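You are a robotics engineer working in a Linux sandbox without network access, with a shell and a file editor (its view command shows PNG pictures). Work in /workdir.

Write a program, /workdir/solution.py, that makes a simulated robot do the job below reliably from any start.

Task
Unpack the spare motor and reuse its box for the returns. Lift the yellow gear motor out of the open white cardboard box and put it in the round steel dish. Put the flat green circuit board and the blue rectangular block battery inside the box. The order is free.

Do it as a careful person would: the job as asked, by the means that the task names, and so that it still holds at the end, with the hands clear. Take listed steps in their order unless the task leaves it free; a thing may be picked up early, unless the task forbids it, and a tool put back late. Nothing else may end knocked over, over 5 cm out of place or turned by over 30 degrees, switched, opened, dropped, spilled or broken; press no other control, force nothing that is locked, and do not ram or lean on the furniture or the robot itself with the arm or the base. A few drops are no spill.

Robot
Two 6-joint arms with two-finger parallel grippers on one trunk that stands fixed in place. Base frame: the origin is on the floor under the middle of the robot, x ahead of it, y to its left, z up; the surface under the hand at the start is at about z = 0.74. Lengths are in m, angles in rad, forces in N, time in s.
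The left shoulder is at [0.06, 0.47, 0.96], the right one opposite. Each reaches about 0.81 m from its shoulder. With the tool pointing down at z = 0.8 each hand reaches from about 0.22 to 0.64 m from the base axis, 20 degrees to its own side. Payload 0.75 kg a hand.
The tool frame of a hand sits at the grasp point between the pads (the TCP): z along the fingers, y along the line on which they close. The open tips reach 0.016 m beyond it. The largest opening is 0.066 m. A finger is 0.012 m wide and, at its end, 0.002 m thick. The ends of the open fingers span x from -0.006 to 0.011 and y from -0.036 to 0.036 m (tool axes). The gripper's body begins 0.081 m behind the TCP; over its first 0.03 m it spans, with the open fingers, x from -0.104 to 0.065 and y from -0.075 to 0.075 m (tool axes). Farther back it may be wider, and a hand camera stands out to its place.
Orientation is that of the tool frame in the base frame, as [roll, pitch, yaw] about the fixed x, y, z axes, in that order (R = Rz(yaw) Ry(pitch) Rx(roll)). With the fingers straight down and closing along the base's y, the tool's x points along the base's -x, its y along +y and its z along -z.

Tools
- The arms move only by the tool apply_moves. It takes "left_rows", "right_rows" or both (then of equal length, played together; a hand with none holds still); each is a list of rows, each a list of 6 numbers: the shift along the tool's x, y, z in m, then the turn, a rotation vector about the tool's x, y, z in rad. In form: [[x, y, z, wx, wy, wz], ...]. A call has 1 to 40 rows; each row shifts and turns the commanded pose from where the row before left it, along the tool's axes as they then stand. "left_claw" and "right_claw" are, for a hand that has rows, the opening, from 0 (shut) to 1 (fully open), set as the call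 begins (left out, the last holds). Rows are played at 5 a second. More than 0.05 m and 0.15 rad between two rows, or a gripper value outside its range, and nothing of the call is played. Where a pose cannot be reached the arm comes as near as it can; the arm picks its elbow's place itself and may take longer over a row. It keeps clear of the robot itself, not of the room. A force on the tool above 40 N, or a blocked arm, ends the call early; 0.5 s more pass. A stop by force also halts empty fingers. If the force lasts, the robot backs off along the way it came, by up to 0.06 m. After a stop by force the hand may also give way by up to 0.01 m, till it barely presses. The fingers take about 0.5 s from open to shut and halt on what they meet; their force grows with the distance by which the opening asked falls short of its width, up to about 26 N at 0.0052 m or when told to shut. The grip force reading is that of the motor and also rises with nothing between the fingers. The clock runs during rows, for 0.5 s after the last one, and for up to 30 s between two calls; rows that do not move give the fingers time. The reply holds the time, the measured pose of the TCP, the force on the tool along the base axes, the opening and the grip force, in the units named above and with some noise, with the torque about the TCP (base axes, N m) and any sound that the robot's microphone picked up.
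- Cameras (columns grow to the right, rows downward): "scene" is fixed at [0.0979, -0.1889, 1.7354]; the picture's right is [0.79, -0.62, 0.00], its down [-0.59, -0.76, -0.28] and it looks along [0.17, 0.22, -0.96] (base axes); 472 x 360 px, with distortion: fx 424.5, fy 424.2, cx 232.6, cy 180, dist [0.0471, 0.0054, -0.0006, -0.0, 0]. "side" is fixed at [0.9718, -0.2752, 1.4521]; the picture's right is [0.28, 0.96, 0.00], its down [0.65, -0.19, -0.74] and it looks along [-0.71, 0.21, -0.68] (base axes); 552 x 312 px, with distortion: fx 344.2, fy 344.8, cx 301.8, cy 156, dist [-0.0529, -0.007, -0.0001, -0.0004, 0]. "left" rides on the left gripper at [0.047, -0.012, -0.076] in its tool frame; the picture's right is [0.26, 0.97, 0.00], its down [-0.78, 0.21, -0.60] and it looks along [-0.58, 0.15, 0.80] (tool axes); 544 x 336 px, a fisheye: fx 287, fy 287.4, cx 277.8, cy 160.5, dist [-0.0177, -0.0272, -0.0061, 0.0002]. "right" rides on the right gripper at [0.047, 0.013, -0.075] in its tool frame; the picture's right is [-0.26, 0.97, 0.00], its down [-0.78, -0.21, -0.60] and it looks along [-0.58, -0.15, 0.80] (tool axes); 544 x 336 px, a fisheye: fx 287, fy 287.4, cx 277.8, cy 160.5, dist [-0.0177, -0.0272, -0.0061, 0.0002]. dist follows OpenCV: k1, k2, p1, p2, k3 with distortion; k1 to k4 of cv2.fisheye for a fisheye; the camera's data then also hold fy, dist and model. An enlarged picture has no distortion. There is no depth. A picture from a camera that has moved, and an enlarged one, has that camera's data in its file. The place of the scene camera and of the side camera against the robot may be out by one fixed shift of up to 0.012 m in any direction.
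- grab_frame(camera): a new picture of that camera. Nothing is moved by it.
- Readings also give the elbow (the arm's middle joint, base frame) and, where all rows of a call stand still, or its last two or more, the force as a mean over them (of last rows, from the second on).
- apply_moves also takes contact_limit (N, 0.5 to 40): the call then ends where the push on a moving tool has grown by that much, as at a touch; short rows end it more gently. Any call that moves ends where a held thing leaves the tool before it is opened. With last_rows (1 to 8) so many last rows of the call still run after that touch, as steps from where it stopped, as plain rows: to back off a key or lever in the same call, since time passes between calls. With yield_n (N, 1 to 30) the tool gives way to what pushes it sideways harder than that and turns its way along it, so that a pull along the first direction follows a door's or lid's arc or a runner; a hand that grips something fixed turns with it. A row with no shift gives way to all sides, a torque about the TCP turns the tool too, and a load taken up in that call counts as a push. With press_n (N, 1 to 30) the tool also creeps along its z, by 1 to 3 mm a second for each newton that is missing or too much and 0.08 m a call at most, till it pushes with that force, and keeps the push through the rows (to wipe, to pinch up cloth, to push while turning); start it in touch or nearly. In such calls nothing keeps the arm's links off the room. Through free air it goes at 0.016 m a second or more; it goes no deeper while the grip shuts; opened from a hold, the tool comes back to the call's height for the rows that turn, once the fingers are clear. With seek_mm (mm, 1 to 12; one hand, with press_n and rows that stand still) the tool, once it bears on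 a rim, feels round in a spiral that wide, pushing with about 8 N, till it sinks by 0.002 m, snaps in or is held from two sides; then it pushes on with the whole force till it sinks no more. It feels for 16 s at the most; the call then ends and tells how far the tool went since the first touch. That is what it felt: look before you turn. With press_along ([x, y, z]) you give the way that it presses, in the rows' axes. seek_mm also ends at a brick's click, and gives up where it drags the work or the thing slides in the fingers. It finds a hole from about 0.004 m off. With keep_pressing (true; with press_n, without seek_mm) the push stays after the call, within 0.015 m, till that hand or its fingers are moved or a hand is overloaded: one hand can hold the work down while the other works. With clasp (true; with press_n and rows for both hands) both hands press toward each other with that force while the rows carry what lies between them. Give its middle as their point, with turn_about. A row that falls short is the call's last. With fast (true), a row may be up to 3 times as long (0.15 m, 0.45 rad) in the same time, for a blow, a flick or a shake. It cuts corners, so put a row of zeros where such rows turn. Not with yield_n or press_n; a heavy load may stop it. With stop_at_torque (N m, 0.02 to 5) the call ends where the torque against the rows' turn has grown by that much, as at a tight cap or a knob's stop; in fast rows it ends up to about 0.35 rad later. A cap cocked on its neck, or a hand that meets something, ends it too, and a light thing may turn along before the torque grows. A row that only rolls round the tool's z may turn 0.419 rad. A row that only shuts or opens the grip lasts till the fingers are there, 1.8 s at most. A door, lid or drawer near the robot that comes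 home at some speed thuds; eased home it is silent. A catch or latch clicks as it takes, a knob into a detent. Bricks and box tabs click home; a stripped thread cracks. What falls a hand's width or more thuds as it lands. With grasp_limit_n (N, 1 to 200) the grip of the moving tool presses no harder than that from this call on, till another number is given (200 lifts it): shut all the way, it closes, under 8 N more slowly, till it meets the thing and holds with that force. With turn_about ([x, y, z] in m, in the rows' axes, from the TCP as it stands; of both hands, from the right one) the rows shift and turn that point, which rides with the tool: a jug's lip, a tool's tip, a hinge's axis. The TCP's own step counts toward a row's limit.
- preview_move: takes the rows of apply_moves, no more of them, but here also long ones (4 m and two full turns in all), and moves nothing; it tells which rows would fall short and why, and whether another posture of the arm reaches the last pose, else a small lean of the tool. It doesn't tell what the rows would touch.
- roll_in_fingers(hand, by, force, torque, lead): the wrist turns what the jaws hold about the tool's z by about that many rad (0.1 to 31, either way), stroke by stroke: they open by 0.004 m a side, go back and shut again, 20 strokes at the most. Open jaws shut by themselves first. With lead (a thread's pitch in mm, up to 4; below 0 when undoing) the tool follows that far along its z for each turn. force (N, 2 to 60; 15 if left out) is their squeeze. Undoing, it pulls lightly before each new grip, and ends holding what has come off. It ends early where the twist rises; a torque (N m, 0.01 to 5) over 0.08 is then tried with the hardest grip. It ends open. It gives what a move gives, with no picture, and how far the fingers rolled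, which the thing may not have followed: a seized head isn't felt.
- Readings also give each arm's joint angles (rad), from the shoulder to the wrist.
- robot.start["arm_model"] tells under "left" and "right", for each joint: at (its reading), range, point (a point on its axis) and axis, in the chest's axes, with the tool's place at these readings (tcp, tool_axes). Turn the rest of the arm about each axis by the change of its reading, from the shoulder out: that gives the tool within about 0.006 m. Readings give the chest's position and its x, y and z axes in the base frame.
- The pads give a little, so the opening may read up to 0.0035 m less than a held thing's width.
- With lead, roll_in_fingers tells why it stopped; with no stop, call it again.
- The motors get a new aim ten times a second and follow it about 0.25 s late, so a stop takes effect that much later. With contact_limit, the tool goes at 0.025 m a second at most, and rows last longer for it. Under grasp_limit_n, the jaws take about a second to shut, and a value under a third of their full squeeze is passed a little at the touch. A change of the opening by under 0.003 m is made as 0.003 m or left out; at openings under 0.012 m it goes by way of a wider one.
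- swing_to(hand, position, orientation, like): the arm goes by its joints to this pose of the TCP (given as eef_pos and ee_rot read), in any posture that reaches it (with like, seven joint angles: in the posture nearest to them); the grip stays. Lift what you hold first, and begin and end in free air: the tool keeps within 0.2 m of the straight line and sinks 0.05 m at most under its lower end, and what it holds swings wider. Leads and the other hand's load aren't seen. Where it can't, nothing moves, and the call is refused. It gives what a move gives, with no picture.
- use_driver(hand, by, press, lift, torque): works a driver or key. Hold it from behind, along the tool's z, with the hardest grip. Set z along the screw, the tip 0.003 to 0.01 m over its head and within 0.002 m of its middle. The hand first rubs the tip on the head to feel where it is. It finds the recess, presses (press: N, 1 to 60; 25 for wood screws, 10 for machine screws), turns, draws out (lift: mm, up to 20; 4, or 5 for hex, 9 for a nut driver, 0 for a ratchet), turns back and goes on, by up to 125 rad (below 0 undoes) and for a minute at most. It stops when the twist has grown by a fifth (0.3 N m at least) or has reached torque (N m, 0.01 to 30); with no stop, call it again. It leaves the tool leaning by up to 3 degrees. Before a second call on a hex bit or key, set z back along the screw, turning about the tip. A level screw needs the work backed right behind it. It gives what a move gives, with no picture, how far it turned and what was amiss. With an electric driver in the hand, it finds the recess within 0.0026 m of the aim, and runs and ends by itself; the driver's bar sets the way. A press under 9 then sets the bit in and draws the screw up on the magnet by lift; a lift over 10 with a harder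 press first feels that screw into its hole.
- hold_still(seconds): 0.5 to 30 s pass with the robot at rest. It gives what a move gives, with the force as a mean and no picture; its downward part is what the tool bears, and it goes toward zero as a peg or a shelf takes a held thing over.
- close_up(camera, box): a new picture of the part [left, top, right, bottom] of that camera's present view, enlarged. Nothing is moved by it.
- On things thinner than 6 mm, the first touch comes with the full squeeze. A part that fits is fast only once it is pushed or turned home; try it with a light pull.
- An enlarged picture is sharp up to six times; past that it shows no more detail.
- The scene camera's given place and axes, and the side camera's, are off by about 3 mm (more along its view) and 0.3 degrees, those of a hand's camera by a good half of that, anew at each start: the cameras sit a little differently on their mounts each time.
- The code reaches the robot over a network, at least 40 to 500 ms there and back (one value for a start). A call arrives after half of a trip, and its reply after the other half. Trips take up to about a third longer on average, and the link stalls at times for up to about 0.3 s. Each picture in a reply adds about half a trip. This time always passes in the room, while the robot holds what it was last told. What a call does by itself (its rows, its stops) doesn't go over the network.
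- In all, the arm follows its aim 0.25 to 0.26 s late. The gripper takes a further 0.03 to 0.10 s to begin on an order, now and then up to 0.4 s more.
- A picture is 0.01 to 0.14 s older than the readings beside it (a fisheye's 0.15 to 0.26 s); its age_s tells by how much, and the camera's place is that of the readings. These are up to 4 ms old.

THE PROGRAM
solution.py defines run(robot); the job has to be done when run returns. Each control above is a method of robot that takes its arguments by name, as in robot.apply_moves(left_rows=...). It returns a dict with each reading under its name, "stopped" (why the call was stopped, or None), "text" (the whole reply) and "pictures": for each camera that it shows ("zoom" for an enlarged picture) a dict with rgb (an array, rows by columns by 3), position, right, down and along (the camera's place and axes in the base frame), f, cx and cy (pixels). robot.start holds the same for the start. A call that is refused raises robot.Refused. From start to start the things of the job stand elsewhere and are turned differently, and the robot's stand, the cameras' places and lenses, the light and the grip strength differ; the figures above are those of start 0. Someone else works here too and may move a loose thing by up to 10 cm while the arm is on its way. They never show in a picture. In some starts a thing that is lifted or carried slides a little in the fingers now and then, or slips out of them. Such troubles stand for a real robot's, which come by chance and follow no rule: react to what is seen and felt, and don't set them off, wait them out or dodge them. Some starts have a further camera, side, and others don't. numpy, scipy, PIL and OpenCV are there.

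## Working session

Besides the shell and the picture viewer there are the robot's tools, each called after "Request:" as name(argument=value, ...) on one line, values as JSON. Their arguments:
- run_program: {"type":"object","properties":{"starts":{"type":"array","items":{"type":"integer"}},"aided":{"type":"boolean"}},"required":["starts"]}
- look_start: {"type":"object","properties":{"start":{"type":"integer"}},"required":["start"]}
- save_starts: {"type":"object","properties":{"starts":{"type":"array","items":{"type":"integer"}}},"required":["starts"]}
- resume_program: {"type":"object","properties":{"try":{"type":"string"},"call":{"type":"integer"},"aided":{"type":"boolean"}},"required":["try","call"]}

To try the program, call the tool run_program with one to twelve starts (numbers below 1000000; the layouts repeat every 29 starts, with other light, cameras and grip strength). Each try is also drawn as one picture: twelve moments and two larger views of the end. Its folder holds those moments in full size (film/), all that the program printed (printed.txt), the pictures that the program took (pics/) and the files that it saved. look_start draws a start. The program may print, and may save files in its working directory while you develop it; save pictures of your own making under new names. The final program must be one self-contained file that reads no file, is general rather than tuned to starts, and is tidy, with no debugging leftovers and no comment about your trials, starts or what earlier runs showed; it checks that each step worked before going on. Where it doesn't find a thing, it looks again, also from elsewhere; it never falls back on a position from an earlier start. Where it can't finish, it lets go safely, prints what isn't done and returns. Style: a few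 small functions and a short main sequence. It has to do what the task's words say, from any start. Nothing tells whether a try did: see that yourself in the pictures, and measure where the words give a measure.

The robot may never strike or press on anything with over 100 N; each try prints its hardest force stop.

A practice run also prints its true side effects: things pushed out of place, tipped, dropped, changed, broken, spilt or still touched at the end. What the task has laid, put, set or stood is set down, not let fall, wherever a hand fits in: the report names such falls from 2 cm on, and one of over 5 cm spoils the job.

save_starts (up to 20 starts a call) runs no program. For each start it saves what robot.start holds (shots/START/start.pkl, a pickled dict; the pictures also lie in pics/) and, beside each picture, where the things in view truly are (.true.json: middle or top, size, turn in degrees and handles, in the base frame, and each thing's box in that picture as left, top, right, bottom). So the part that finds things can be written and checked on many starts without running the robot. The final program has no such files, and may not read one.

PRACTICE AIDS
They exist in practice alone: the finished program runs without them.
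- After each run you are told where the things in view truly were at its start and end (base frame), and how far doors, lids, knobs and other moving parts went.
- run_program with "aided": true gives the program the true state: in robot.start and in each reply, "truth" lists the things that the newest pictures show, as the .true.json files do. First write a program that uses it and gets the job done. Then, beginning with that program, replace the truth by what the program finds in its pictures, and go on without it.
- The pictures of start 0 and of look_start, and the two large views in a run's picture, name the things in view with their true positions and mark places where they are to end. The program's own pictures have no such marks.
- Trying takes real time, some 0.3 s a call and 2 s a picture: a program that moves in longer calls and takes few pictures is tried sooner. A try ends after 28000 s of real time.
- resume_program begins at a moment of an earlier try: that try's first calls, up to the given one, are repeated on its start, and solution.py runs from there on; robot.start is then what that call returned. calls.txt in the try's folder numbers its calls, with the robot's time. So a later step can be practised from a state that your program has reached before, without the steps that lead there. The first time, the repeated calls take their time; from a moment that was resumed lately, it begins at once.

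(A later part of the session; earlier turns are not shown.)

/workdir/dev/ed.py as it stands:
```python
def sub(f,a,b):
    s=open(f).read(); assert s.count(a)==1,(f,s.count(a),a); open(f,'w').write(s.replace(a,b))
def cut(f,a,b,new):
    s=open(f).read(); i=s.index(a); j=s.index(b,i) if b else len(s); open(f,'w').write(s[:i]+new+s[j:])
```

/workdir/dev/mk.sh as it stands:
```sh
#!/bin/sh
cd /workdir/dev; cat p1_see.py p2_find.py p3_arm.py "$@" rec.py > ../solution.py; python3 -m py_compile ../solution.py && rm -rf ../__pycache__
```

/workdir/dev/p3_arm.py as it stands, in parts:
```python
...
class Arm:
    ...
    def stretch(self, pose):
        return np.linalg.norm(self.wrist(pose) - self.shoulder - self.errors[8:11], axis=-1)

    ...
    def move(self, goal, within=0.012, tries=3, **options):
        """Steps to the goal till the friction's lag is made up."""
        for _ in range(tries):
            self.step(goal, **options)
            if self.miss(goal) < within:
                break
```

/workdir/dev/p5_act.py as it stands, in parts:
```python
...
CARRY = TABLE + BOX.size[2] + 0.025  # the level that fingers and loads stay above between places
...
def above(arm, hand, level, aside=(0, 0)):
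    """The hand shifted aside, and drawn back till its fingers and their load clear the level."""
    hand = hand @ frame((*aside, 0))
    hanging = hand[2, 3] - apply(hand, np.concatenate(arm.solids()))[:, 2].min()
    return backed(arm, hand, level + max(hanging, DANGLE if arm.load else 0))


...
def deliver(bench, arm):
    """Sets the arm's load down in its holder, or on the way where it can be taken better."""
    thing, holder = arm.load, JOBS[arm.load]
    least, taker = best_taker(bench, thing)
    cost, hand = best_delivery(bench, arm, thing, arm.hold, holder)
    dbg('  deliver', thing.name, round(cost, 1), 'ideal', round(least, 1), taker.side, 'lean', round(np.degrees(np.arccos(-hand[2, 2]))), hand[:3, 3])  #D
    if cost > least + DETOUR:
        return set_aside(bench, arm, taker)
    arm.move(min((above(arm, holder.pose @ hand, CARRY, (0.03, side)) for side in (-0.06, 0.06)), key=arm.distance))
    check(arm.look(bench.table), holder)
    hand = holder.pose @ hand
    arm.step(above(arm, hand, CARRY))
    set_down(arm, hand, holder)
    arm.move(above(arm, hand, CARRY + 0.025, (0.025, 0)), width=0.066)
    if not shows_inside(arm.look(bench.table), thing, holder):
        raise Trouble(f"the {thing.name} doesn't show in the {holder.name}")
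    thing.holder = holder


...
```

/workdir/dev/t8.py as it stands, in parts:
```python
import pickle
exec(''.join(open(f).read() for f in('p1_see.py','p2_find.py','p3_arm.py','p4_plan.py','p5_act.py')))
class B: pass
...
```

```bash
cd /workdir/dev; python3 - <<'E'
from ed import *
sub('p5_act.py','''    arm.move(min((above(arm, holder.pose @ hand, CARRY, (0.03, side)) for side in (-0.06, 0.06)), key=arm.distance))
''','''    past_fingers = np.array([[0, -0.1], [0.04, 0.1]]) * (1, np.sign(arm.shoulder[1]))
    lookouts = [above(arm, holder.pose @ hand, CARRY, aside) for aside in past_fingers]
    arm.move(min(lookouts, key=lambda pose: max(arm.stretch(pose), 0.565)))
''')
E
./mk.sh p4_plan.py p5_act.py
```

```text
(no output)
```

Request:
run_program(starts=[15,17,18,19,20,21,22,23,24,25,27,28], aided=true)

```text
start 15: the program ran to its end; ended at 219 s after 154 calls; force stops 0; side effects: none; picture: runs/021_start15/film.png
truly, at the start (base frame, m): gear motor middle [0.29, 0.038, 0.766], turned -118.0 degrees; parts dish top [0.252, 0.235, 0.754], turned 152.0 degrees; blinker kit board middle [0.579, 0.008, 0.746], turned 160.0 degrees; spares box middle [0.293, 0.039, 0.788], turned -118.0 degrees; block battery middle [0.23, -0.261, 0.764], turned 82.0 degrees; soldering iron middle [0.456, 0.186, 0.78], turned -90.0 degrees; red test lead plug middle [0.51, -0.36, 0.779], turned -90.0 degrees; steel parts dish middle [0.252, 0.235, 0.761], turned 152.0 degrees; black test lead plug middle [0.51, -0.33, 0.779], turned -90.0 degrees; spares box lid middle [0.28, -0.45, 0.744], turned -90.0 degrees; red test lead middle [0.44, -0.344, 0.746]; foam pad middle [0.293, 0.039, 0.748], turned -118.0 degrees; iron stand middle [0.455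, 0.172, 0.763], turned -90.0 degrees; meter dial middle [0.56, -0.345, 0.778], turned to 0.0 degrees (shut 0.0, open 270.0); new carbon filter middle [0.565, -0.482, 0.745], turned -90.0 degrees; push switch bin middle [0.52, -0.627, 0.765], turned -90.0 degrees
truly, at the end (base frame, m): gear motor middle [0.246, 0.245, 0.766], turned -140.0 degrees; parts dish top [0.252, 0.235, 0.754], turned 152.0 degrees; blinker kit board middle [0.294, 0.043, 0.757], turned 154.0 degrees; spares box middle [0.293, 0.039, 0.788], turned -118.0 degrees; block battery middle [0.281, 0.013, 0.758], turned -24.0 degrees; spares box lid middle [0.28, -0.45, 0.744], turned -90.0 degrees; supply lead plug middle [0.463, 0.419, 0.768], turned -90.0 degrees; nail brush middle [0.45, 0.57, 0.757], turned -80.0 degrees; motor axle middle [0.223, 0.252, 0.763], turned to -0.0 degrees (shut 0.0, open 360.0); LED lamp board middle [0.455, 0.4, 0.749], turned -90.0 degrees; microfibre cloth middle [0.289, 0.708, 0.761], its own corners [[0.334, 0.811, 0.743], [0.37, 0.695, 0.743], [0.239, 0.578, 0.743], [0.289, 0.767, 0.804]], 28% lying open; red test lead middle [0.44, -0.344, 0.746]; steel parts dish middle [0.252, 0.235, 0.761], turned 152.0 degrees; red test lead plug middle [0.51, -0.36, 0.779], turned -90.0 degrees; push switch middle [0.507, -0.608, 0.774], turned -1.0 degrees; switch plunger middle [0.507, -0.62, 0.779], slid to -0.0 (shut 0.0, open 0.002)
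truly, parts that move: meter dial turns from 0 (shut) to 270 (open) degrees: 0 at the start, 0 to 0 on the way, 0 at the end; front case latch turns from 0 (shut) to 178 (open) degrees: 178 at the start, 178 to 178 on the way, 178 at the end; switch plunger slides from 0 (shut) to 2 (open) mm: -0 at the start, -0 to -0 on the way, -0 at the end; voltage dial turns from 0 (shut) to 270 (open) degrees: 0 at the start, 0 to 0 on the way, 0 at the end; heat dial turns from 0 (shut) to 270 (open) degrees: 0 at the start, 0 to 0 on the way, 0 at the end; station power key slides from 0 (shut) to 2 (open) mm: -0 at the start, -0 to -0 on the way, -0 at the end; motor axle turns from 0 (shut) to 360 (open) degrees: -0 at the start, -0 to -0 on the way, -0 at the end; fan power key slides from 0 (shut) to 2 (open) mm: -0 at the start, -0 to -0 on the way, -0 at the end

start 17: the program ran to its end; ended at 252 s after 180 calls; force stops 0; side effects: none; picture: runs/021_start17/film.png
truly, at the start (base frame, m): gear motor middle [0.385, -0.141, 0.766], turned 74.0 degrees; parts dish top [0.305, 0.137, 0.754], turned 15.0 degrees; blinker kit board middle [0.604, -0.058, 0.746], turned 102.0 degrees; spares box middle [0.382, -0.143, 0.788], turned 74.0 degrees; block battery middle [0.282, -0.295, 0.764], turned 74.0 degrees; steel parts dish middle [0.305, 0.137, 0.761], turned 15.0 degrees; soldering iron middle [0.506, 0.136, 0.78], turned -90.0 degrees; iron stand middle [0.505, 0.122, 0.763], turned -90.0 degrees; foam pad middle [0.382, -0.143, 0.748], turned 74.0 degrees; green rechargeable cell middle [0.496, -0.1, 0.748], turned -90.0 degrees; orange rechargeable cell middle [0.511, -0.1, 0.748], turned -90.0 degrees; blue rechargeable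 cell middle [0.526, -0.1, 0.748], turned -90.0 degrees; cell tray middle [0.52, -0.1, 0.744], turned -90.0 degrees; purple rechargeable cell middle [0.541, -0.1, 0.748], turned -90.0 degrees; tin of brass wool middle [0.59, 0.115, 0.755], turned -90.0 degrees; reel of solder middle [0.607, 0.05, 0.755], turned 150.0 degrees
truly, at the end (base frame, m): gear motor middle [0.313, 0.139, 0.766], turned 70.0 degrees; parts dish top [0.305, 0.137, 0.754], turned 15.0 degrees; blinker kit board middle [0.385, -0.138, 0.756], turned -19.0 degrees; spares box middle [0.382, -0.143, 0.788], turned 73.0 degrees; block battery middle [0.383, -0.147, 0.785], turned -16.0 degrees; spares box lid middle [0.33, -0.5, 0.744], turned -90.0 degrees; microfibre cloth middle [0.339, 0.658, 0.761], its own corners [[0.384, 0.761, 0.743], [0.42, 0.645, 0.743], [0.289, 0.528, 0.743], [0.339, 0.717, 0.804]], 28% lying open; nail brush middle [0.5, 0.52, 0.757], turned -80.0 degrees; supply lead plug middle [0.513, 0.369, 0.768], turned -90.0 degrees; red test lead middle [0.49, -0.394, 0.746]; LED lamp board middle [0.505, 0.35, 0.749], turned -90.0 degrees
truly, parts that move: voltage dial turns from 0 (shut) to 270 (open) degrees: 0 at the start, 0 to 0 on the way, 0 at the end; heat dial turns from 0 (shut) to 270 (open) degrees: 0 at the start, 0 to 0 on the way, 0 at the end; meter dial turns from 0 (shut) to 270 (open) degrees: 0 at the start, 0 to 0 on the way, 0 at the end; motor axle turns from 0 (shut) to 360 (open) degrees: -0 at the start, -0 to -0 on the way, -0 at the end; fan power key slides from 0 (shut) to 2 (open) mm: -0 at the start, -0 to -0 on the way, -0 at the end
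Looking again: the dish doesn't show where it was.

start 18: the program ran to its end; ended at 254 s after 168 calls; force stops 0; side effects: none; picture: runs/021_start18/film.png
truly, at the start (base frame, m): gear motor middle [0.293, -0.048, 0.766], turned 139.0 degrees; parts dish top [0.274, 0.268, 0.754], turned 89.0 degrees; blinker kit board middle [0.57, 0.015, 0.746], turned -90.0 degrees; spares box middle [0.294, -0.051, 0.788], turned 139.0 degrees; block battery middle [0.429, -0.27, 0.764], turned 90.0 degrees; red probe middle [0.478, -0.165, 0.745], turned -90.0 degrees; motor axle middle [0.297, -0.025, 0.763], turned to -0.0 degrees (shut 0.0, open 360.0); soldering iron middle [0.506, 0.186, 0.78], turned -90.0 degrees; steel parts dish middle [0.274, 0.268, 0.761], turned 89.0 degrees; black probe middle [0.52, -0.165, 0.745], turned -90.0 degrees; foam pad middle [0.294, -0.051, 0.748], turned 139.0 degrees; iron stand middle [0.505, 0.172, 0.763], turned -90.0 degrees; green rechargeable cell middle [0.496, -0.05, 0.748], turned -90.0 degrees; orange rechargeable cell middle [0.511, -0.05, 0.748], turned -90.0 degrees; black test lead plug middle [0.56, -0.33, 0.779], turned -90.0 degrees; red test lead middle [0.49, -0.344, 0.746]
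truly, at the end (base frame, m): gear motor middle [0.279, 0.271, 0.766], turned -133.0 degrees; parts dish top [0.274, 0.268, 0.754], turned 89.0 degrees; blinker kit board middle [0.296, -0.056, 0.755], turned -132.0 degrees; spares box middle [0.294, -0.051, 0.788], turned 140.0 degrees; block battery middle [0.29, -0.051, 0.785], turned 49.0 degrees; spares box lid middle [0.33, -0.45, 0.744], turned -90.0 degrees; steel parts dish middle [0.274, 0.268, 0.761], turned 89.0 degrees; microfibre cloth middle [0.339, 0.708, 0.761], its own corners [[0.384, 0.811, 0.743], [0.42, 0.695, 0.743], [0.289, 0.578, 0.743], [0.339, 0.767, 0.804]], 28% lying open; supply lead plug middle [0.513, 0.419, 0.768], turned -90.0 degrees; nail brush middle [0.5, 0.57, 0.757], turned -80.0 degrees; LED lamp board middle [0.505, 0.4, 0.749], turned -90.0 degrees; red test lead middle [0.49, -0.344, 0.746]
truly, parts that move: motor axle turns from 0 (shut) to 360 (open) degrees: -0 at the start, -0 to -0 on the way, -0 at the end; meter dial turns from 0 (shut) to 270 (open) degrees: 0 at the start, 0 to 0 on the way, 0 at the end; heat dial turns from 0 (shut) to 270 (open) degrees: 0 at the start, 0 to 0 on the way, 0 at the end; fan power key slides from 0 (shut) to 2 (open) mm: -0 at the start, -0 to -0 on the way, -0 at the end; station power key slides from 0 (shut) to 2 (open) mm: -0 at the start, -0 to -0 on the way, -0 at the end

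start 19: the program ran to its end; ended at 294 s after 184 calls; force stops 0; side effects: none; picture: runs/021_start19/film.png
truly, at the start (base frame, m): gear motor middle [0.279, -0.044, 0.766], turned 104.0 degrees; parts dish top [0.322, 0.122, 0.754], turned -168.0 degrees; blinker kit board middle [0.552, -0.015, 0.746], turned 100.0 degrees; spares box middle [0.278, -0.047, 0.788], turned 104.0 degrees; block battery middle [0.344, -0.189, 0.764], turned -108.0 degrees; foam pad middle [0.278, -0.047, 0.748], turned 104.0 degrees; red probe middle [0.428, -0.165, 0.745], turned -90.0 degrees; green rechargeable cell middle [0.446, -0.05, 0.748], turned -90.0 degrees; black probe middle [0.47, -0.165, 0.745], turned -90.0 degrees; orange rechargeable cell middle [0.461, -0.05, 0.748], turned -90.0 degrees; blue rechargeable cell middle [0.476, -0.05, 0.748], turned -90.0 degrees; cell tray middle [0.47, -0.05, 0.744], turned -90.0 degrees; purple rechargeable cell middle [0.491, -0.05, 0.748], turned -90.0 degrees; steel parts dish middle [0.322, 0.122, 0.761], turned -168.0 degrees; black test lead middle [0.502, -0.278, 0.746]; black test lead plug middle [0.51, -0.33, 0.779], turned -90.0 degrees
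truly, at the end (base frame, m): gear motor middle [0.33, 0.118, 0.766], turned 47.0 degrees; parts dish top [0.322, 0.122, 0.754], turned -168.0 degrees; blinker kit board middle [0.27, -0.051, 0.756], turned 17.0 degrees; spares box middle [0.264, -0.052, 0.788], turned 104.0 degrees; block battery middle [0.282, -0.063, 0.782], turned -172.0 degrees; spares box lid middle [0.28, -0.45, 0.744], turned -90.0 degrees; supply lead plug middle [0.463, 0.419, 0.768], turned -90.0 degrees; nail brush middle [0.45, 0.57, 0.757], turned -80.0 degrees; LED lamp board middle [0.455, 0.4, 0.749], turned -90.0 degrees; microfibre cloth middle [0.289, 0.708, 0.761], its own corners [[0.334, 0.811, 0.743], [0.37, 0.695, 0.743], [0.239, 0.578, 0.743], [0.289, 0.767, 0.804]], 28% lying open; red test lead middle [0.44, -0.344, 0.746]; red test lead plug middle [0.51, -0.36, 0.779], turned -90.0 degrees; black test lead plug middle [0.51, -0.33, 0.779], turned -90.0 degrees; supply lead middle [0.532, 0.39, 0.76]; cross screwdriver middle [0.525, 0.55, 0.755], turned -86.0 degrees; push switch bin middle [0.52, -0.627, 0.765], turned -90.0 degrees
truly, parts that move: voltage dial turns from 0 (shut) to 270 (open) degrees: 0 at the start, 0 to 0 on the way, 0 at the end; heat dial turns from 0 (shut) to 270 (open) degrees: 0 at the start, 0 to 0 on the way, 0 at the end; station power key slides from 0 (shut) to 2 (open) mm: -0 at the start, -0 to -0 on the way, -0 at the end; meter dial turns from 0 (shut) to 270 (open) degrees: 0 at the start, 0 to 0 on the way, 0 at the end; motor axle turns from 0 (shut) to 360 (open) degrees: -0 at the start, -0 to -0 on the way, -0 at the end
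Looking again: the box doesn't show where it was.

start 20: the program ran to its end; ended at 207 s after 154 calls; force stops 0; side effects: none; picture: runs/021_start20/film.png
truly, at the start (base frame, m): gear motor middle [0.343, -0.172, 0.766], turned -78.0 degrees; parts dish top [0.268, 0.07, 0.754], turned 175.0 degrees; blinker kit board middle [0.574, -0.058, 0.746], turned 28.0 degrees; spares box middle [0.345, -0.169, 0.788], turned -78.0 degrees; block battery middle [0.288, -0.282, 0.764], turned 130.0 degrees; steel parts dish middle [0.268, 0.07, 0.761], turned 175.0 degrees; soldering iron middle [0.456, 0.136, 0.78], turned -90.0 degrees; iron stand middle [0.455, 0.122, 0.763], turned -90.0 degrees; green rechargeable cell middle [0.446, -0.1, 0.748], turned -90.0 degrees; orange rechargeable cell middle [0.461, -0.1, 0.748], turned -90.0 degrees; blue rechargeable cell middle [0.476, -0.1, 0.748], turned -90.0 degrees; cell tray middle [0.47, -0.1, 0.744], turned -90.0 degrees; purple rechargeable cell middle [0.491, -0.1, 0.748], turned -90.0 degrees; tin of brass wool middle [0.54, 0.115, 0.755], turned -90.0 degrees; reel of solder middle [0.557, 0.05, 0.755], turned 150.0 degrees; foam pad middle [0.345, -0.169, 0.748], turned -78.0 degrees
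truly, at the end (base frame, m): gear motor middle [0.261, 0.07, 0.766], turned -76.0 degrees; parts dish top [0.268, 0.07, 0.754], turned 175.0 degrees; blinker kit board middle [0.346, -0.17, 0.753], turned 9.0 degrees; spares box middle [0.345, -0.168, 0.788], turned -78.0 degrees; block battery middle [0.338, -0.138, 0.76], turned 10.0 degrees; spares box lid middle [0.28, -0.5, 0.744], turned -90.0 degrees; microfibre cloth middle [0.289, 0.658, 0.761], its own corners [[0.334, 0.761, 0.743], [0.37, 0.645, 0.743], [0.239, 0.528, 0.743], [0.289, 0.717, 0.804]], 28% lying open; nail brush middle [0.45, 0.52, 0.757], turned -80.0 degrees; supply lead plug middle [0.463, 0.369, 0.768], turned -90.0 degrees; red test lead middle [0.44, -0.394, 0.746]; red test lead plug middle [0.51, -0.41, 0.779], turned -90.0 degrees; LED lamp board middle [0.455, 0.35, 0.749], turned -90.0 degrees; black test lead plug middle [0.51, -0.38, 0.779], turned -90.0 degrees; cross screwdriver middle [0.525, 0.5, 0.755], turned -86.0 degrees; meter dial middle [0.56, -0.395, 0.778], turned to 0.0 degrees (shut 0.0, open 270.0); black test lead middle [0.502, -0.328, 0.746]
truly, parts that move: meter dial turns from 0 (shut) to 270 (open) degrees: 0 at the start, 0 to 0 on the way, 0 at the end; motor axle turns from 0 (shut) to 360 (open) degrees: -0 at the start, -0 to -0 on the way, -0 at the end; voltage dial turns from 0 (shut) to 270 (open) degrees: 0 at the start, 0 to 0 on the way, 0 at the end; heat dial turns from 0 (shut) to 270 (open) degrees: 0 at the start, 0 to 0 on the way, 0 at the end; fan power key slides from 0 (shut) to 2 (open) mm: -0 at the start, -0 to -0 on the way, -0 at the end

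start 21: the program ran to its end; ended at 264 s after 186 calls; force stops 1, the hardest at 40 N; side effects: none; picture: runs/021_start21/film.png
truly, at the start (base frame, m): gear motor middle [0.258, -0.18, 0.766], turned -175.0 degrees; parts dish top [0.293, 0.145, 0.754], turned -162.0 degrees; blinker kit board middle [0.446, -0.01, 0.746], turned -2.0 degrees; spares box middle [0.261, -0.182, 0.788], turned -175.0 degrees; block battery middle [0.267, -0.363, 0.764], turned 38.0 degrees; soldering iron middle [0.456, 0.136, 0.78], turned -90.0 degrees; steel parts dish middle [0.293, 0.145, 0.761], turned -162.0 degrees; iron stand middle [0.455, 0.122, 0.763], turned -90.0 degrees; green rechargeable cell middle [0.446, -0.1, 0.748], turned -90.0 degrees; orange rechargeable cell middle [0.461, -0.1, 0.748], turned -90.0 degrees; blue rechargeable cell middle [0.476, -0.1, 0.748], turned -90.0 degrees; cell tray middle [0.47, -0.1, 0.744], turned -90.0 degrees; purple rechargeable cell middle [0.491, -0.1, 0.748], turned -90.0 degrees; tin of brass wool middle [0.54, 0.115, 0.755], turned -90.0 degrees; reel of solder middle [0.557, 0.05, 0.755], turned 150.0 degrees; foam pad middle [0.261, -0.182, 0.748], turned -175.0 degrees
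truly, at the end (base frame, m): gear motor middle [0.295, 0.141, 0.766], turned 66.0 degrees; parts dish top [0.293, 0.145, 0.754], turned -162.0 degrees; blinker kit board middle [0.258, -0.18, 0.753], turned 93.0 degrees; spares box middle [0.263, -0.183, 0.788], turned -175.0 degrees; block battery middle [0.293, -0.183, 0.76], turned 94.0 degrees; spares box lid middle [0.28, -0.5, 0.744], turned -90.0 degrees; microfibre cloth middle [0.289, 0.658, 0.761], its own corners [[0.334, 0.761, 0.743], [0.37, 0.645, 0.743], [0.239, 0.528, 0.743], [0.289, 0.717, 0.804]], 28% lying open; nail brush middle [0.45, 0.52, 0.757], turned -80.0 degrees; supply lead plug middle [0.463, 0.369, 0.768], turned -90.0 degrees; red test lead middle [0.44, -0.394, 0.746]; red test lead plug middle [0.51, -0.41, 0.779], turned -90.0 degrees; LED lamp board middle [0.455, 0.35, 0.749], turned -90.0 degrees; black test lead plug middle [0.51, -0.38, 0.779], turned -90.0 degrees; cross screwdriver middle [0.525, 0.5, 0.755], turned -86.0 degrees; meter dial middle [0.56, -0.395, 0.778], turned to 0.0 degrees (shut 0.0, open 270.0); black test lead middle [0.502, -0.328, 0.746]
truly, parts that move: meter dial turns from 0 (shut) to 270 (open) degrees: 0 at the start, 0 to 0 on the way, 0 at the end; voltage dial turns from 0 (shut) to 270 (open) degrees: 0 at the start, 0 to 0 on the way, 0 at the end; supply power key slides from 0 (shut) to 2 (open) mm: -0 at the start, -0 to -0 on the way, -0 at the end; heat dial turns from 0 (shut) to 270 (open) degrees: 0 at the start, 0 to 0 on the way, 0 at the end; station power key slides from 0 (shut) to 2 (open) mm: -0 at the start, -0 to -0 on the way, -0 at the end; motor axle turns from 0 (shut) to 360 (open) degrees: -0 at the start, -0 to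 -0 on the way, -0 at the end
Looking again: stopped in row 1 (right hand): the force on the tool passed its limit at 40 N (the readings are from after the stop); the commanded pose is now the measured one.
Looking again: the circuit board doesn't show where it was.

start 22: the program ran to its end; ended at 694 s after 415 calls; force stops 0; side effects: spares box was pushed out of place; spares box is still touched; picture: runs/021_start22/film.png
truly, at the start (base frame, m): gear motor middle [0.294, 0.183, 0.766], turned -29.0 degrees; parts dish top [0.281, 0.455, 0.754], turned 102.0 degrees; blinker kit board middle [0.586, 0.193, 0.746], turned 92.0 degrees; spares box middle [0.293, 0.186, 0.788], turned -29.0 degrees; block battery middle [0.329, -0.162, 0.764], turned 135.0 degrees; soldering iron middle [0.456, 0.386, 0.78], turned -90.0 degrees; motor axle middle [0.295, 0.159, 0.763], turned to -0.0 degrees (shut 0.0, open 360.0); red probe middle [0.428, 0.035, 0.745], turned -90.0 degrees; iron stand middle [0.455, 0.372, 0.763], turned -90.0 degrees; steel parts dish middle [0.281, 0.455, 0.761], turned 102.0 degrees; foam pad middle [0.293, 0.186, 0.748], turned -29.0 degrees; black probe middle [0.47, 0.035, 0.745], turned -90.0 degrees; tin of brass wool middle [0.54, 0.365, 0.755], turned -90.0 degrees; red test lead middle [0.44, -0.144, 0.746]; green rechargeable cell middle [0.446, 0.15, 0.748], turned -90.0 degrees; black test lead plug middle [0.51, -0.13, 0.779], turned -90.0 degrees
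truly, at the end (base frame, m): gear motor middle [0.291, 0.463, 0.766], turned 87.0 degrees; parts dish top [0.281, 0.455, 0.754], turned 102.0 degrees; blinker kit board middle [0.241, 0.466, 1.065], turned -180.0 degrees; spares box middle [0.25, 0.466, 1.098], turned 90.0 degrees; block battery middle [0.329, -0.162, 0.764], turned 135.0 degrees; steel parts dish middle [0.281, 0.455, 0.761], turned 102.0 degrees; soldering iron middle [0.456, 0.386, 0.78], turned -90.0 degrees; push switch middle [0.507, -0.428, 0.779], turned -180.0 degrees; iron stand middle [0.455, 0.372, 0.763], turned -90.0 degrees; spares box lid middle [0.28, -0.25, 0.744], turned -90.0 degrees; push switch middle [0.52, -0.429, 0.777], turned 7.0 degrees; supply lead plug middle [0.463, 0.619, 0.768], turned -90.0 degrees; LED lamp board middle [0.455, 0.6, 0.749], turned -90.0 degrees; push switch bin middle [0.52, -0.427, 0.765], turned -90.0 degrees; iron cord middle [0.533, 0.475, 0.751]; front corner bin middle [0.54, -0.561, 0.765], turned -90.0 degrees
truly, parts that move: motor axle turns from 0 (shut) to 360 (open) degrees: -0 at the start, -0 to -0 on the way, -0 at the end; front case latch turns from 0 (shut) to 178 (open) degrees: 178 at the start, 178 to 178 on the way, 178 at the end; meter dial turns from 0 (shut) to 270 (open) degrees: 0 at the start, 0 to 0 on the way, 0 at the end; switch plunger slides from 0 (shut) to 2 (open) mm: -0 at the start, -0 to -0 on the way, -0 at the end; voltage dial turns from 0 (shut) to 270 (open) degrees: 0 at the start, 0 to 0 on the way, 0 at the end; fan power key slides from 0 (shut) to 2 (open) mm: -0 at the start, -0 to -0 on the way, -0 at the end; heat dial turns from 0 (shut) to 270 (open) degrees: 0 at the start, 0 to 0 on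 the way, 0 at the end; station power key slides from 0 (shut) to 2 (open) mm: -0 at the start, -0 to -0 on the way, -0 at the end
Looking again: the battery doesn't show where it was.
Looking again: the box can't be found.
Looking again: the box can't be found.
Looking again: the box can't be found.
Looking again: the box can't be found.
Looking again: the box can't be found.
Looking again: the box can't be found.
Looking again: the box can't be found.
Looking again: the box can't be found.
Looking again: the box can't be found.
Looking again: the box can't be found.
Looking again: the box can't be found.
Not done: the battery isn't in the box.

start 23: the program ran to its end; ended at 305 s after 237 calls; force stops 1, the hardest at 40 N; side effects: none; picture: runs/021_start23/film.png
truly, at the start (base frame, m): gear motor middle [0.315, -0.066, 0.766], turned 62.0 degrees; parts dish top [0.587, 0.147, 0.754], turned -4.0 degrees; blinker kit board middle [0.631, -0.277, 0.746], turned 57.0 degrees; spares box middle [0.312, -0.067, 0.788], turned 62.0 degrees; block battery middle [0.371, -0.206, 0.764], turned -71.0 degrees; foam pad middle [0.312, -0.067, 0.748], turned 62.0 degrees; red probe middle [0.398, -0.278, 0.745], turned -135.0 degrees; black probe middle [0.428, -0.308, 0.745], turned -135.0 degrees; black test lead plug middle [0.34, -0.453, 0.779], turned -135.0 degrees
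truly, at the end (base frame, m): gear motor middle [0.59, 0.149, 0.766], turned 62.0 degrees; parts dish top [0.587, 0.147, 0.754], turned -4.0 degrees; blinker kit board middle [0.305, -0.076, 0.753], turned -29.0 degrees; spares box middle [0.31, -0.068, 0.788], turned 63.0 degrees; block battery middle [0.323, -0.042, 0.758], turned -29.0 degrees; red test lead plug middle [0.318, -0.474, 0.779], turned -135.0 degrees; black test lead plug middle [0.34, -0.453, 0.779], turned -135.0 degrees; meter dial middle [0.364, -0.499, 0.778], turned to 0.0 degrees (shut 0.0, open 270.0); red test lead middle [0.28, -0.413, 0.746]; multimeter middle [0.371, -0.506, 0.758], turned -135.0 degrees; new carbon filter middle [0.271, -0.599, 0.745], turned -135.0 degrees; black test lead middle [0.37, -0.41, 0.746]; push switch middle [0.14, -0.647, 0.774], turned -46.0 degrees; push switch middle [0.159, -0.665, 0.775], turned -133.0 degrees; push switch middle [0.15, -0.661, 0.775], turned -123.0 degrees; push switch middle [0.127, -0.661, 0.779], turned 135.0 degrees
truly, parts that move: meter dial turns from 0 (shut) to 270 (open) degrees: 0 at the start, 0 to 0 on the way, 0 at the end; front case latch turns from 0 (shut) to 178 (open) degrees: 178 at the start, 178 to 178 on the way, 178 at the end; kitchen scale tare button slides from 0 (shut) to 2 (open) mm: -0 at the start, -0 to -0 on the way, -0 at the end; switch plunger slides from 0 (shut) to 2 (open) mm: -0 at the start, -0 to -0 on the way, -0 at the end; motor axle turns from 0 (shut) to 360 (open) degrees: -0 at the start, -0 to -0 on the way, -0 at the end; tester power key slides from 0 (shut) to 2 (open) mm: -0 at the start, -0 to -0 on the way, -0 at the end; test key slides from 0 (shut) to 2 (open) mm: -0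 at the start, -0 to -0 on the way, -0 at the end; fan power key slides from 0 (shut) to 2 (open) mm: -0 at the start, -0 to -0 on the way, -0 at the end
Looking again: something is in the hand's way.
Looking again: stopped in row 2 (right hand): the force on the tool passed its limit at 40 N (the readings are from after the stop); the commanded pose is now the measured one.
Looking again: the box doesn't show where it was.
Looking again: the battery doesn't show where it was.

start 24: the program ran to its end; ended at 437 s after 226 calls; force stops 2, the hardest at 40 N; side effects: none; picture: runs/021_start24/film.png
truly, at the start (base frame, m): gear motor middle [0.274, -0.102, 0.766], turned -170.0 degrees; parts dish top [0.352, 0.117, 0.754], turned -23.0 degrees; blinker kit board middle [0.605, -0.173, 0.746], turned 175.0 degrees; spares box middle [0.277, -0.104, 0.788], turned -170.0 degrees; block battery middle [0.318, -0.372, 0.764], turned -49.0 degrees; motor axle middle [0.258, -0.085, 0.763], turned to -0.0 degrees (shut 0.0, open 360.0); steel parts dish middle [0.352, 0.117, 0.761], turned -23.0 degrees; foam pad middle [0.277, -0.104, 0.748], turned -170.0 degrees; soldering iron middle [0.506, 0.036, 0.78], turned -90.0 degrees; red probe middle [0.478, -0.315, 0.745], turned -90.0 degrees; black probe middle [0.52, -0.315, 0.745], turned -90.0 degrees; black test lead plug middle [0.56, -0.48, 0.779], turned -90.0 degrees; iron stand middle [0.505, 0.022, 0.763], turned -90.0 degrees; red test lead plug middle [0.56, -0.51, 0.779], turned -90.0 degrees; red test lead middle [0.49, -0.494, 0.746]; black test lead middle [0.552, -0.428, 0.746]
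truly, at the end (base frame, m): gear motor middle [0.282, -0.105, 0.766], turned -168.0 degrees; parts dish top [0.352, 0.117, 0.754], turned -23.0 degrees; blinker kit board middle [0.298, -0.101, 0.765], turned -75.0 degrees; spares box middle [0.279, -0.105, 0.788], turned -170.0 degrees; block battery middle [0.32, -0.081, 0.766], turned 100.0 degrees; microfibre cloth middle [0.339, 0.558, 0.761], its own corners [[0.384, 0.661, 0.743], [0.42, 0.545, 0.743], [0.289, 0.428, 0.743], [0.339, 0.617, 0.804]], 28% lying open; spares box lid middle [0.33, -0.6, 0.744], turned -90.0 degrees; red test lead middle [0.49, -0.494, 0.746]; nail brush middle [0.5, 0.42, 0.757], turned -80.0 degrees; red probe middle [0.478, -0.315, 0.745], turned -90.0 degrees; black test lead plug middle [0.56, -0.48, 0.779], turned -90.0 degrees; red test lead plug middle [0.56, -0.51, 0.779], turned -90.0 degrees; black probe middle [0.52, -0.315, 0.745], turned -90.0 degrees; black test lead middle [0.552, -0.428, 0.746]
truly, parts that move: motor axle turns from 0 (shut) to 360 (open) degrees: -0 at the start, -0 to -0 on the way, -0 at the end; meter dial turns from 0 (shut) to 270 (open) degrees: 0 at the start, 0 to 0 on the way, 0 at the end; voltage dial turns from 0 (shut) to 270 (open) degrees: 0 at the start, 0 to 0 on the way, 0 at the end; supply power key slides from 0 (shut) to 2 (open) mm: -0 at the start, -0 to -0 on the way, -0 at the end; station power key slides from 0 (shut) to 2 (open) mm: -0 at the start, -0 to -0 on the way, -0 at the end; heat dial turns from 0 (shut) to 270 (open) degrees: 0 at the start, 0 to 0 on the way, 0 at the end
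Looking again: the motor can't be grasped from here.
Looking again: the motor lies otherwise than it did.
Looking again: the motor can't be grasped from here.
Looking again: the motor lies otherwise than it did.
Looking again: the motor lies otherwise than it did.
Looking again: the motor lies otherwise than it did.
Looking again: the motor can't be grasped from here.
Looking again: the motor lies otherwise than it did.
Looking again: the motor can't be grasped from here.
Looking again: the motor can't be grasped from here.
Looking again: the motor lies otherwise than it did.
Looking again: the motor can't be grasped from here.
Looking again: stopped in row 2 (right hand): the held thing left the tool; the commanded pose is now the measured one.
Looking again: stopped in row 2 (right hand): the force on the tool passed its limit at 40 N (the readings are from after the stop); the commanded pose is now the measured one.
Looking again: stopped in row 1 (right hand): the force on the tool passed its limit at 40 N (the readings are from after the stop); the commanded pose is now the measured one.
Not done: the motor isn't in the dish.

start 25: the program ran to its end; ended at 329 s after 199 calls; force stops 0; side effects: none; picture: runs/021_start25/film.png
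truly, at the start (base frame, m): gear motor middle [0.293, 0.131, 0.766], turned 74.0 degrees; parts dish top [0.342, 0.37, 0.754], turned -105.0 degrees; blinker kit board middle [0.639, 0.149, 0.746], turned -10.0 degrees; spares box middle [0.29, 0.129, 0.788], turned 74.0 degrees; block battery middle [0.314, -0.197, 0.764], turned -10.0 degrees; foam pad middle [0.29, 0.129, 0.748], turned 74.0 degrees; red probe middle [0.478, -0.015, 0.745], turned -90.0 degrees; black probe middle [0.52, -0.015, 0.745], turned -90.0 degrees; green rechargeable cell middle [0.496, 0.1, 0.748], turned -90.0 degrees; red test lead middle [0.49, -0.194, 0.746]; orange rechargeable cell middle [0.511, 0.1, 0.748], turned -90.0 degrees; steel parts dish middle [0.342, 0.37, 0.761], turned -105.0 degrees; spares box lid middle [0.33, -0.3, 0.744], turned -90.0 degrees; blue rechargeable cell middle [0.526, 0.1, 0.748], turned -90.0 degrees; cell tray middle [0.52, 0.1, 0.744], turned -90.0 degrees; black test lead plug middle [0.56, -0.18, 0.779], turned -90.0 degrees
truly, at the end (base frame, m): gear motor middle [0.338, 0.366, 0.766], turned -124.0 degrees; parts dish top [0.342, 0.37, 0.754], turned -105.0 degrees; blinker kit board middle [0.267, 0.11, 0.753], turned -15.0 degrees; spares box middle [0.269, 0.117, 0.788], turned 76.0 degrees; block battery middle [0.276, 0.146, 0.759], turned -16.0 degrees; motor axle middle [0.314, 0.367, 0.763], turned to -0.0 degrees (shut 0.0, open 360.0); steel parts dish middle [0.342, 0.37, 0.761], turned -105.0 degrees; spares box lid middle [0.33, -0.3, 0.744], turned -90.0 degrees; soldering iron middle [0.506, 0.336, 0.78], turned -90.0 degrees; supply lead plug middle [0.513, 0.569, 0.768], turned -90.0 degrees; LED lamp board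 middle [0.505, 0.55, 0.749], turned -90.0 degrees; iron stand middle [0.505, 0.322, 0.763], turned -90.0 degrees
truly, parts that move: switch plunger slides from 0 (shut) to 2 (open) mm: -0 at the start, -0 to -0 on the way, -0 at the end; motor axle turns from 0 (shut) to 360 (open) degrees: -0 at the start, -0 to -0 on the way, -0 at the end; meter dial turns from 0 (shut) to 270 (open) degrees: 0 at the start, 0 to 0 on the way, 0 at the end; fan power key slides from 0 (shut) to 2 (open) mm: -0 at the start, -0 to -0 on the way, -0 at the end
Looking again: the motor slipped out of the fingers.
Looking again: the box doesn't show where it was.

start 27: the program ran to its end; ended at 240 s after 151 calls; force stops 0; side effects: none; picture: runs/021_start27/film.png
truly, at the start (base frame, m): gear motor middle [0.309, -0.073, 0.766], turned -135.0 degrees; parts dish top [0.29, 0.128, 0.754], turned -32.0 degrees; blinker kit board middle [0.578, 0.007, 0.746], turned -10.0 degrees; spares box middle [0.312, -0.073, 0.788], turned -135.0 degrees; block battery middle [0.312, -0.354, 0.764], turned -72.0 degrees; steel parts dish middle [0.29, 0.128, 0.761], turned -32.0 degrees; foam pad middle [0.312, -0.073, 0.748], turned -135.0 degrees; soldering iron middle [0.456, 0.186, 0.78], turned -90.0 degrees; iron stand middle [0.455, 0.172, 0.763], turned -90.0 degrees; green rechargeable cell middle [0.446, -0.05, 0.748], turned -90.0 degrees; orange rechargeable cell middle [0.461, -0.05, 0.748], turned -90.0 degrees; blue rechargeable cell middle [0.476, -0.05, 0.748], turned -90.0 degrees; cell tray middle [0.47, -0.05, 0.744], turned -90.0 degrees; purple rechargeable cell middle [0.491, -0.05, 0.748], turned -90.0 degrees; tin of brass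 wool middle [0.54, 0.165, 0.755], turned -90.0 degrees; reel of solder middle [0.557, 0.1, 0.755], turned 150.0 degrees
truly, at the end (base frame, m): gear motor middle [0.283, 0.138, 0.766], turned -141.0 degrees; parts dish top [0.29, 0.128, 0.754], turned -32.0 degrees; blinker kit board middle [0.312, -0.072, 0.753], turned -48.0 degrees; spares box middle [0.311, -0.07, 0.788], turned -136.0 degrees; block battery middle [0.334, -0.049, 0.761], turned -47.0 degrees; spares box lid middle [0.28, -0.45, 0.744], turned -90.0 degrees; supply lead plug middle [0.463, 0.419, 0.768], turned -90.0 degrees; nail brush middle [0.45, 0.57, 0.757], turned -80.0 degrees; microfibre cloth middle [0.289, 0.708, 0.761], its own corners [[0.334, 0.811, 0.743], [0.37, 0.695, 0.743], [0.239, 0.578, 0.743], [0.289, 0.767, 0.804]], 28% lying open; LED lamp board middle [0.455, 0.4, 0.749], turned -90.0 degrees; red test lead middle [0.44, -0.344, 0.746]; red test lead plug middle [0.51, -0.36, 0.779], turned -90.0 degrees; black test lead plug middle [0.51, -0.33, 0.779], turned -90.0 degrees; supply lead middle [0.532, 0.39, 0.76]; cross screwdriver middle [0.525, 0.55, 0.755], turned -86.0 degrees; push switch bin middle [0.52, -0.627, 0.765], turned -90.0 degrees
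truly, parts that move: switch plunger slides from 0 (shut) to 2 (open) mm: -0 at the start, -0 to -0 on the way, -0 at the end; voltage dial turns from 0 (shut) to 270 (open) degrees: 0 at the start, 0 to 0 on the way, 0 at the end; heat dial turns from 0 (shut) to 270 (open) degrees: 0 at the start, 0 to 0 on the way, 0 at the end; station power key slides from 0 (shut) to 2 (open) mm: -0 at the start, -0 to -0 on the way, -0 at the end; meter dial turns from 0 (shut) to 270 (open) degrees: 0 at the start, 0 to 0 on the way, 0 at the end; motor axle turns from 0 (shut) to 360 (open) degrees: -0 at the start, -0 to -0 on the way, -0 at the end; fan power key slides from 0 (shut) to 2 (open) mm: -0 at the start, -0 to -0 on the way, -0 at the end

start 28: the program ran to its end; ended at 250 s after 191 calls; force stops 0; side effects: none; picture: runs/021_start28/film.png
truly, at the start (base frame, m): gear motor middle [0.269, 0.119, 0.766], turned 37.0 degrees; parts dish top [0.349, 0.377, 0.754], turned -24.0 degrees; blinker kit board middle [0.636, 0.145, 0.746], turned -113.0 degrees; spares box middle [0.266, 0.119, 0.788], turned 37.0 degrees; block battery middle [0.404, -0.072, 0.764], turned -73.0 degrees; foam pad middle [0.266, 0.119, 0.748], turned 37.0 degrees; steel parts dish middle [0.349, 0.377, 0.761], turned -24.0 degrees; red probe middle [0.478, -0.015, 0.745], turned -90.0 degrees; soldering iron middle [0.506, 0.336, 0.78], turned -90.0 degrees; black probe middle [0.52, -0.015, 0.745], turned -90.0 degrees; green rechargeable cell middle [0.496, 0.1, 0.748], turned -90.0 degrees; iron stand middle [0.505, 0.322, 0.763], turned -90.0 degrees; orange rechargeable cell middle [0.511, 0.1, 0.748], turned -90.0 degrees; blue rechargeable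 cell middle [0.526, 0.1, 0.748], turned -90.0 degrees; cell tray middle [0.52, 0.1, 0.744], turned -90.0 degrees; red test lead middle [0.49, -0.194, 0.746]
truly, at the end (base frame, m): gear motor middle [0.356, 0.379, 0.766], turned 82.0 degrees; parts dish top [0.349, 0.377, 0.754], turned -24.0 degrees; blinker kit board middle [0.267, 0.122, 0.753], turned -53.0 degrees; spares box middle [0.267, 0.119, 0.788], turned 37.0 degrees; block battery middle [0.272, 0.11, 0.783], turned -52.0 degrees; steel parts dish middle [0.349, 0.377, 0.761], turned -24.0 degrees; spares box lid middle [0.33, -0.3, 0.744], turned -90.0 degrees; soldering iron middle [0.506, 0.336, 0.78], turned -90.0 degrees; supply lead plug middle [0.513, 0.569, 0.768], turned -90.0 degrees; LED lamp board middle [0.505, 0.55, 0.749], turned -90.0 degrees; iron stand middle [0.505, 0.322, 0.763], turned -90.0 degrees
truly, parts that move: switch plunger slides from 0 (shut) to 2 (open) mm: -0 at the start, -0 to -0 on the way, -0 at the end; motor axle turns from 0 (shut) to 360 (open) degrees: -0 at the start, -0 to -0 on the way, -0 at the end; meter dial turns from 0 (shut) to 270 (open) degrees: 0 at the start, 0 to 0 on the way, 0 at the end; heat dial turns from 0 (shut) to 270 (open) degrees: 0 at the start, 0 to 0 on the way, 0 at the end; fan power key slides from 0 (shut) to 2 (open) mm: -0 at the start, -0 to -0 on the way, -0 at the end
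```

```bash
cd /workdir/dev; awk '/deliver circuit/{f=1} f{print} /TROUBLE/{if(f) exit}' ../runs/021_start22/dbg.txt | cut -c1-150 | head -40; python3 ev.py 021_start22 | cut -c1-220
```

```text
  deliver circuit board 0.8 ideal 0.2 left lean 2 [-0.     -0.0018  0.0298]
      87 left to [0.202 0.238 0.914] miss [ 4.9 -1.9  5.6 -0.  -2.8  0.6] [7.8, -11.9, -3.3] 0.0487 0.314
   look 88 left True [0.  0.6 0.1 0.  0.1 0. ]
   rim box 0.69 [ 0.5 -0.3  0.4]
      elsewhere 0.36
      err box [-4.   1.5] 0 true [0.293, 0.186, 0.788] -29.0 0
      89 left to [0.29  0.189 0.914] miss [-4.   5.   4.4 -0.7 -0.3 -0.4] [-10.5, 10.5, -2.5] 0.0487 0.397
      90 left to [0.29  0.189 0.913] miss [ 0.3  0.1 -0.1  0.   0.2  0.1] [-9.0, 10.9, -2.0] 0.0487 0.397
      91 left to [0.29  0.189 0.899] miss [ 3.5 -2.9  5.3 -0.4 -0.1  0.1] [3.0, -1.2, 7.2] 0.0487 0.392
      92 left to [0.29  0.189 0.885] miss [ 1.6  0.4 -0.5 -0.2 -0.   0.1] [2.9, -1.5, 7.2] 0.0487 0.387
      93 left to [0.289 0.188 0.871] miss [-0.4 -0.1 -1.2  0.1 -0.2 -0.2] [0.3, -0.1, 5.7] 0.0487 0.383
      94 left to [0.289 0.188 0.857] miss [ 0.2 -0.2  0.1  0.1 -0.2 -0.1] [2.5, -1.4, 6.8] 0.0487 0.379
      95 left to [0.289 0.188 0.844] miss [-0.8 -0.3  0.4  0.1 -0.2 -0. ] [3.3, -1.8, 6.2] 0.0487 0.376
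      96 left to [0.289 0.187 0.83 ] miss [-1.1 -1.9  0.2 -0.   0.5 -0.1] [1.8, -2.6, 6.3] 0.0487 0.373
      97 left to [0.289 0.187 0.816] miss [ 0.2 -1.1  0.2 -0.3  0.1  0. ] [1.8, -2.9, 5.8] 0.0487 0.371
      98 left to [0.289 0.187 0.802] miss [ 0.5  1.   0.6 -0.2 -0.2  0. ] [2.1, -3.4, 7.1] 0.0487 0.37
      99 left to [0.288 0.186 0.788] miss [ 0.7  1.7  1.2  0.2 -0.   0. ] [0.6, -0.2, 7.4] 0.0487 0.369
      100 left to [0.288 0.186 0.774] miss [ 0.2  0.4  0.2  0.2 -0.1  0.1] [0.9, 0.0, 8.3] 0.0487 0.368
      101 left to [0.288 0.186 0.77 ] miss [-0.   0.  -0.4 -0.  -0.   0.2] [-2.4, 3.2, 11.8] 0.0487 0.368
      106 left to [0.286 0.186 0.792] miss [-1.2  0.1 -0.5 -0.2 -0.  -0. ] [3.0, -4.6, -10.1] 0.0521 0.369
      107 left to [0.287 0.187 0.821] miss [-2.1  1.1 -1.   0.2  0.1  0.1] [-1.5, 1.0, -11.2] 0.0521 0.373
      108 left to [0.287 0.187 0.85 ] miss [ 0.6 -0.8 -1.5  0.2  0.2  0.3] [-1.8, -0.8, -11.9] 0.0521 0.378
      109 left to [0.288 0.188 0.878] miss [-0.2 -0.   1.  -0.1 -0.2 -0.1] [0.3, -0.5, -11.1] 0.0521 0.386
      110 left to [0.302 0.211 0.903] miss [-0.6 -0.2  3.1 -0.2  0.  -0.3] [2.3, -3.9, -10.3] 0.0525 0.385
   look 111 left True [-0.  -0.2 -0.  -0.  -0.  -0. ]
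   inside circuit board 2.11
ways battery [((4.0), 'left', 0), ((6.4), 'right', 0), ((6.4), 'right', 0), ((22.5), 'left', 0)]
      112 left to [ 0.241 -0.064  0.905] miss [ 5.8  0.2 13.5 -0.9 -1.4  0.3] [-2.2, 18.0, 0.0] 0.0525 0.468
      113 left to [ 0.241 -0.064  0.905] miss [0.9 0.3 0.3 0.2 0.1 0.2] [-3.4, 14.1, 0.3] 0.0525 0.468
   look 114 left True [ 0.4 -0.6  1.7 -0.1 -0.1  0. ]
   locate battery []
TROUBLE 114 the battery doesn't show where it was
021_start22 416
  hold motor@42 w21.2 f33 rel[-3.  1.  9.]: 48:[-4.  2. 12.] t6 end 63 27s 
  hold board@80 w48.9 f33 rel[ 2.  0. 10.]: 87:[ 3. -2. 15.] t20 89:[ 3. -2. 19.] t22 100:[ 2. -1. 17.] t1 end 102 28s 
  moved board calls 105 106 by 25mm 0deg to [0.291, 0.185, 0.781] 7 hand 11>35mm
  moved box calls 105 106 by 24mm 0deg to [0.292, 0.185, 0.813] 0 hand 23>5mm
  moved board calls 106 107 by 28mm 0deg to [0.29, 0.186, 0.809] 7 hand 11>38mm
  moved box calls 106 107 by 28mm 0deg to [0.292, 0.187, 0.841] 0 hand 23>7mm
  moved board calls 107 108 by 28mm 0deg to [0.294, 0.185, 0.837] 7 hand 11>39mm
  moved box calls 107 108 by 29mm 0deg to [0.295, 0.186, 0.87] 0 hand 22>8mm
  moved board calls 108 109 by 31mm 0deg to [0.293, 0.187, 0.868] 7 hand 11>42mm
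  moved box calls 108 109 by 31mm 0deg to [0.295, 0.188, 0.901] 0 hand 23>9mm
  moved board calls 109 110 by 38mm 0deg to [0.307, 0.21, 0.895] 7 hand 11>45mm
  moved box calls 109 110 by 37mm 0deg to [0.308, 0.211, 0.927] 0 hand 23>23mm
  moved board calls 110 112 by 281mm 70deg to [0.252, -0.065, 0.904] 48 hand 11>287mm
  moved box calls 110 112 by 273mm 71deg to [0.242, -0.054, 0.935] 38 hand 22>287mm
  END {'motor': ([0.291, 0.463, 0.766], 0), 'board': ([0.241, 0.466, 1.065], 8), 'box': ([0.25, 0.466, 1.098], 2), 'batt': ([0.329, -0.162, 0.764], 0), 'dish': ([0.281, 0.455, 0.761], 0)}
```

```bash
cd /workdir/dev; awk '/ways motor/{f=1} f{print}' ../runs/021_start24/dbg.txt | cut -c1-150 | head -36
```

```text
ways motor [((13.7), 'right', 0), ((39.3), 'right', 0)]
      29 right to [ 0.454 -0.111  0.905] miss [  3.7  -2.2 -15.7  -1.4   1.3  -0.6] [12.5, 12.1, -6.3] 0.0659 0.405
      30 right to [ 0.454 -0.111  0.905] miss [-0.7  1.2 -0.1  0.2 -0.2  0. ] [10.9, 12.9, -7.1] 0.0659 0.405
   look 31 right True [-0.5  1.5  0.1  0.2  0.2  0.4]
   locate motor [((0.64), [0.607, 0.023], None)]
      err motor [332.7 125.4] 43 true [0.274, -0.102, 0.766] -170.0 0
  grasp 98.5 [-0.0042 -0.0091  0.0263]
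TROUBLE 31 the motor can't be grasped from here
ways motor [((4.2), 'left', 0), ((28.4), 'left', 0)]
      32 right to [ 0.25 -0.47  1.08] miss [-2.2 -4.  -2.3  1.5 -0.1  0.2] [2.3, 1.6, -9.1] 0.0659 0.374
      33 left to [0.5   0.108 0.905] miss [ 2.7  5.6  4.5  1.2 -0.7  0.3] [-13.6, 11.3, 1.1] 0.0659 0.456
   look 34 left True [-0.1  0.3 -1.9  0.  -0.1  0. ]
   locate motor [((0.44), [0.598, 0.004], None)]
      err motor [324.2 105.7] 17 true [0.274, -0.102, 0.766] -170.0 0
  grasp 39.2 [-0.0066  0.0072  0.0259]
TROUBLE 34 the motor lies otherwise than it did
ways motor [((16.8), 'right', 0), ((38.7), 'right', 0), ((39.3), 'left', 0)]
      35 left to [0.25 0.47 1.08] miss [ 1.3 -0.2 -9.1 -1.1  0.5 -0.4] [1.0, -1.1, -8.9] 0.0659 0.373
      36 right to [ 0.443 -0.097  0.906] miss [ 0.7 -4.3  6.4 -0.8 -1.  -0.3] [-8.6, -10.4, 3.5] 0.0659 0.41
   look 37 right True [-0.4 -0.  -0.1 -0.1  0.1 -0. ]
   locate motor [((0.61), [0.605, 0.02], None)]
      err motor [331.  122.2] 8 true [0.274, -0.102, 0.766] -170.0 0
  grasp 72.8 [-0.0072  0.0083  0.0257]
TROUBLE 37 the motor can't be grasped from here
ways motor [((7.7), 'left', 0), ((31.4), 'left', 0)]
      38 right to [ 0.25 -0.47  1.08] miss [ 3.2  1.  -9.1  1.   1.1  0.3] [0.8, -1.5, -8.9] 0.0659 0.373
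      39 left to [0.529 0.155 0.908] miss [ 2.5  4.8  7.5  0.9 -0.8  0.5] [-16.2, 6.5, 0.6] 0.0659 0.458
   look 40 left True [0.4 1.6 0.3 0.3 0.  0.4]
   locate motor [((0.46), [0.596, -0.002], None), ((0.46), [0.596, -0.003], None)]
      err motor [321.7  99.9] -4 true [0.274, -0.102, 0.766] -170.0 0
  grasp 20.1 [-0.0083  0.0044  0.0246]
TROUBLE 40 the motor lies otherwise than it did
ways motor [((19.9), 'left', 0), ((26.1), 'right', 0)]
      41 left to [0.435 0.053 0.911] miss [-0.1  0.2 -0.2  0.1 -0.2 -0.2] [-7.7, 14.6, 2.0] 0.0659 0.447
   look 42 left True [ 0.8 -1.2 -0.3 -0.1 -0.1  0.1]
   locate motor [((0.51), [0.607, 0.008], None)]
```

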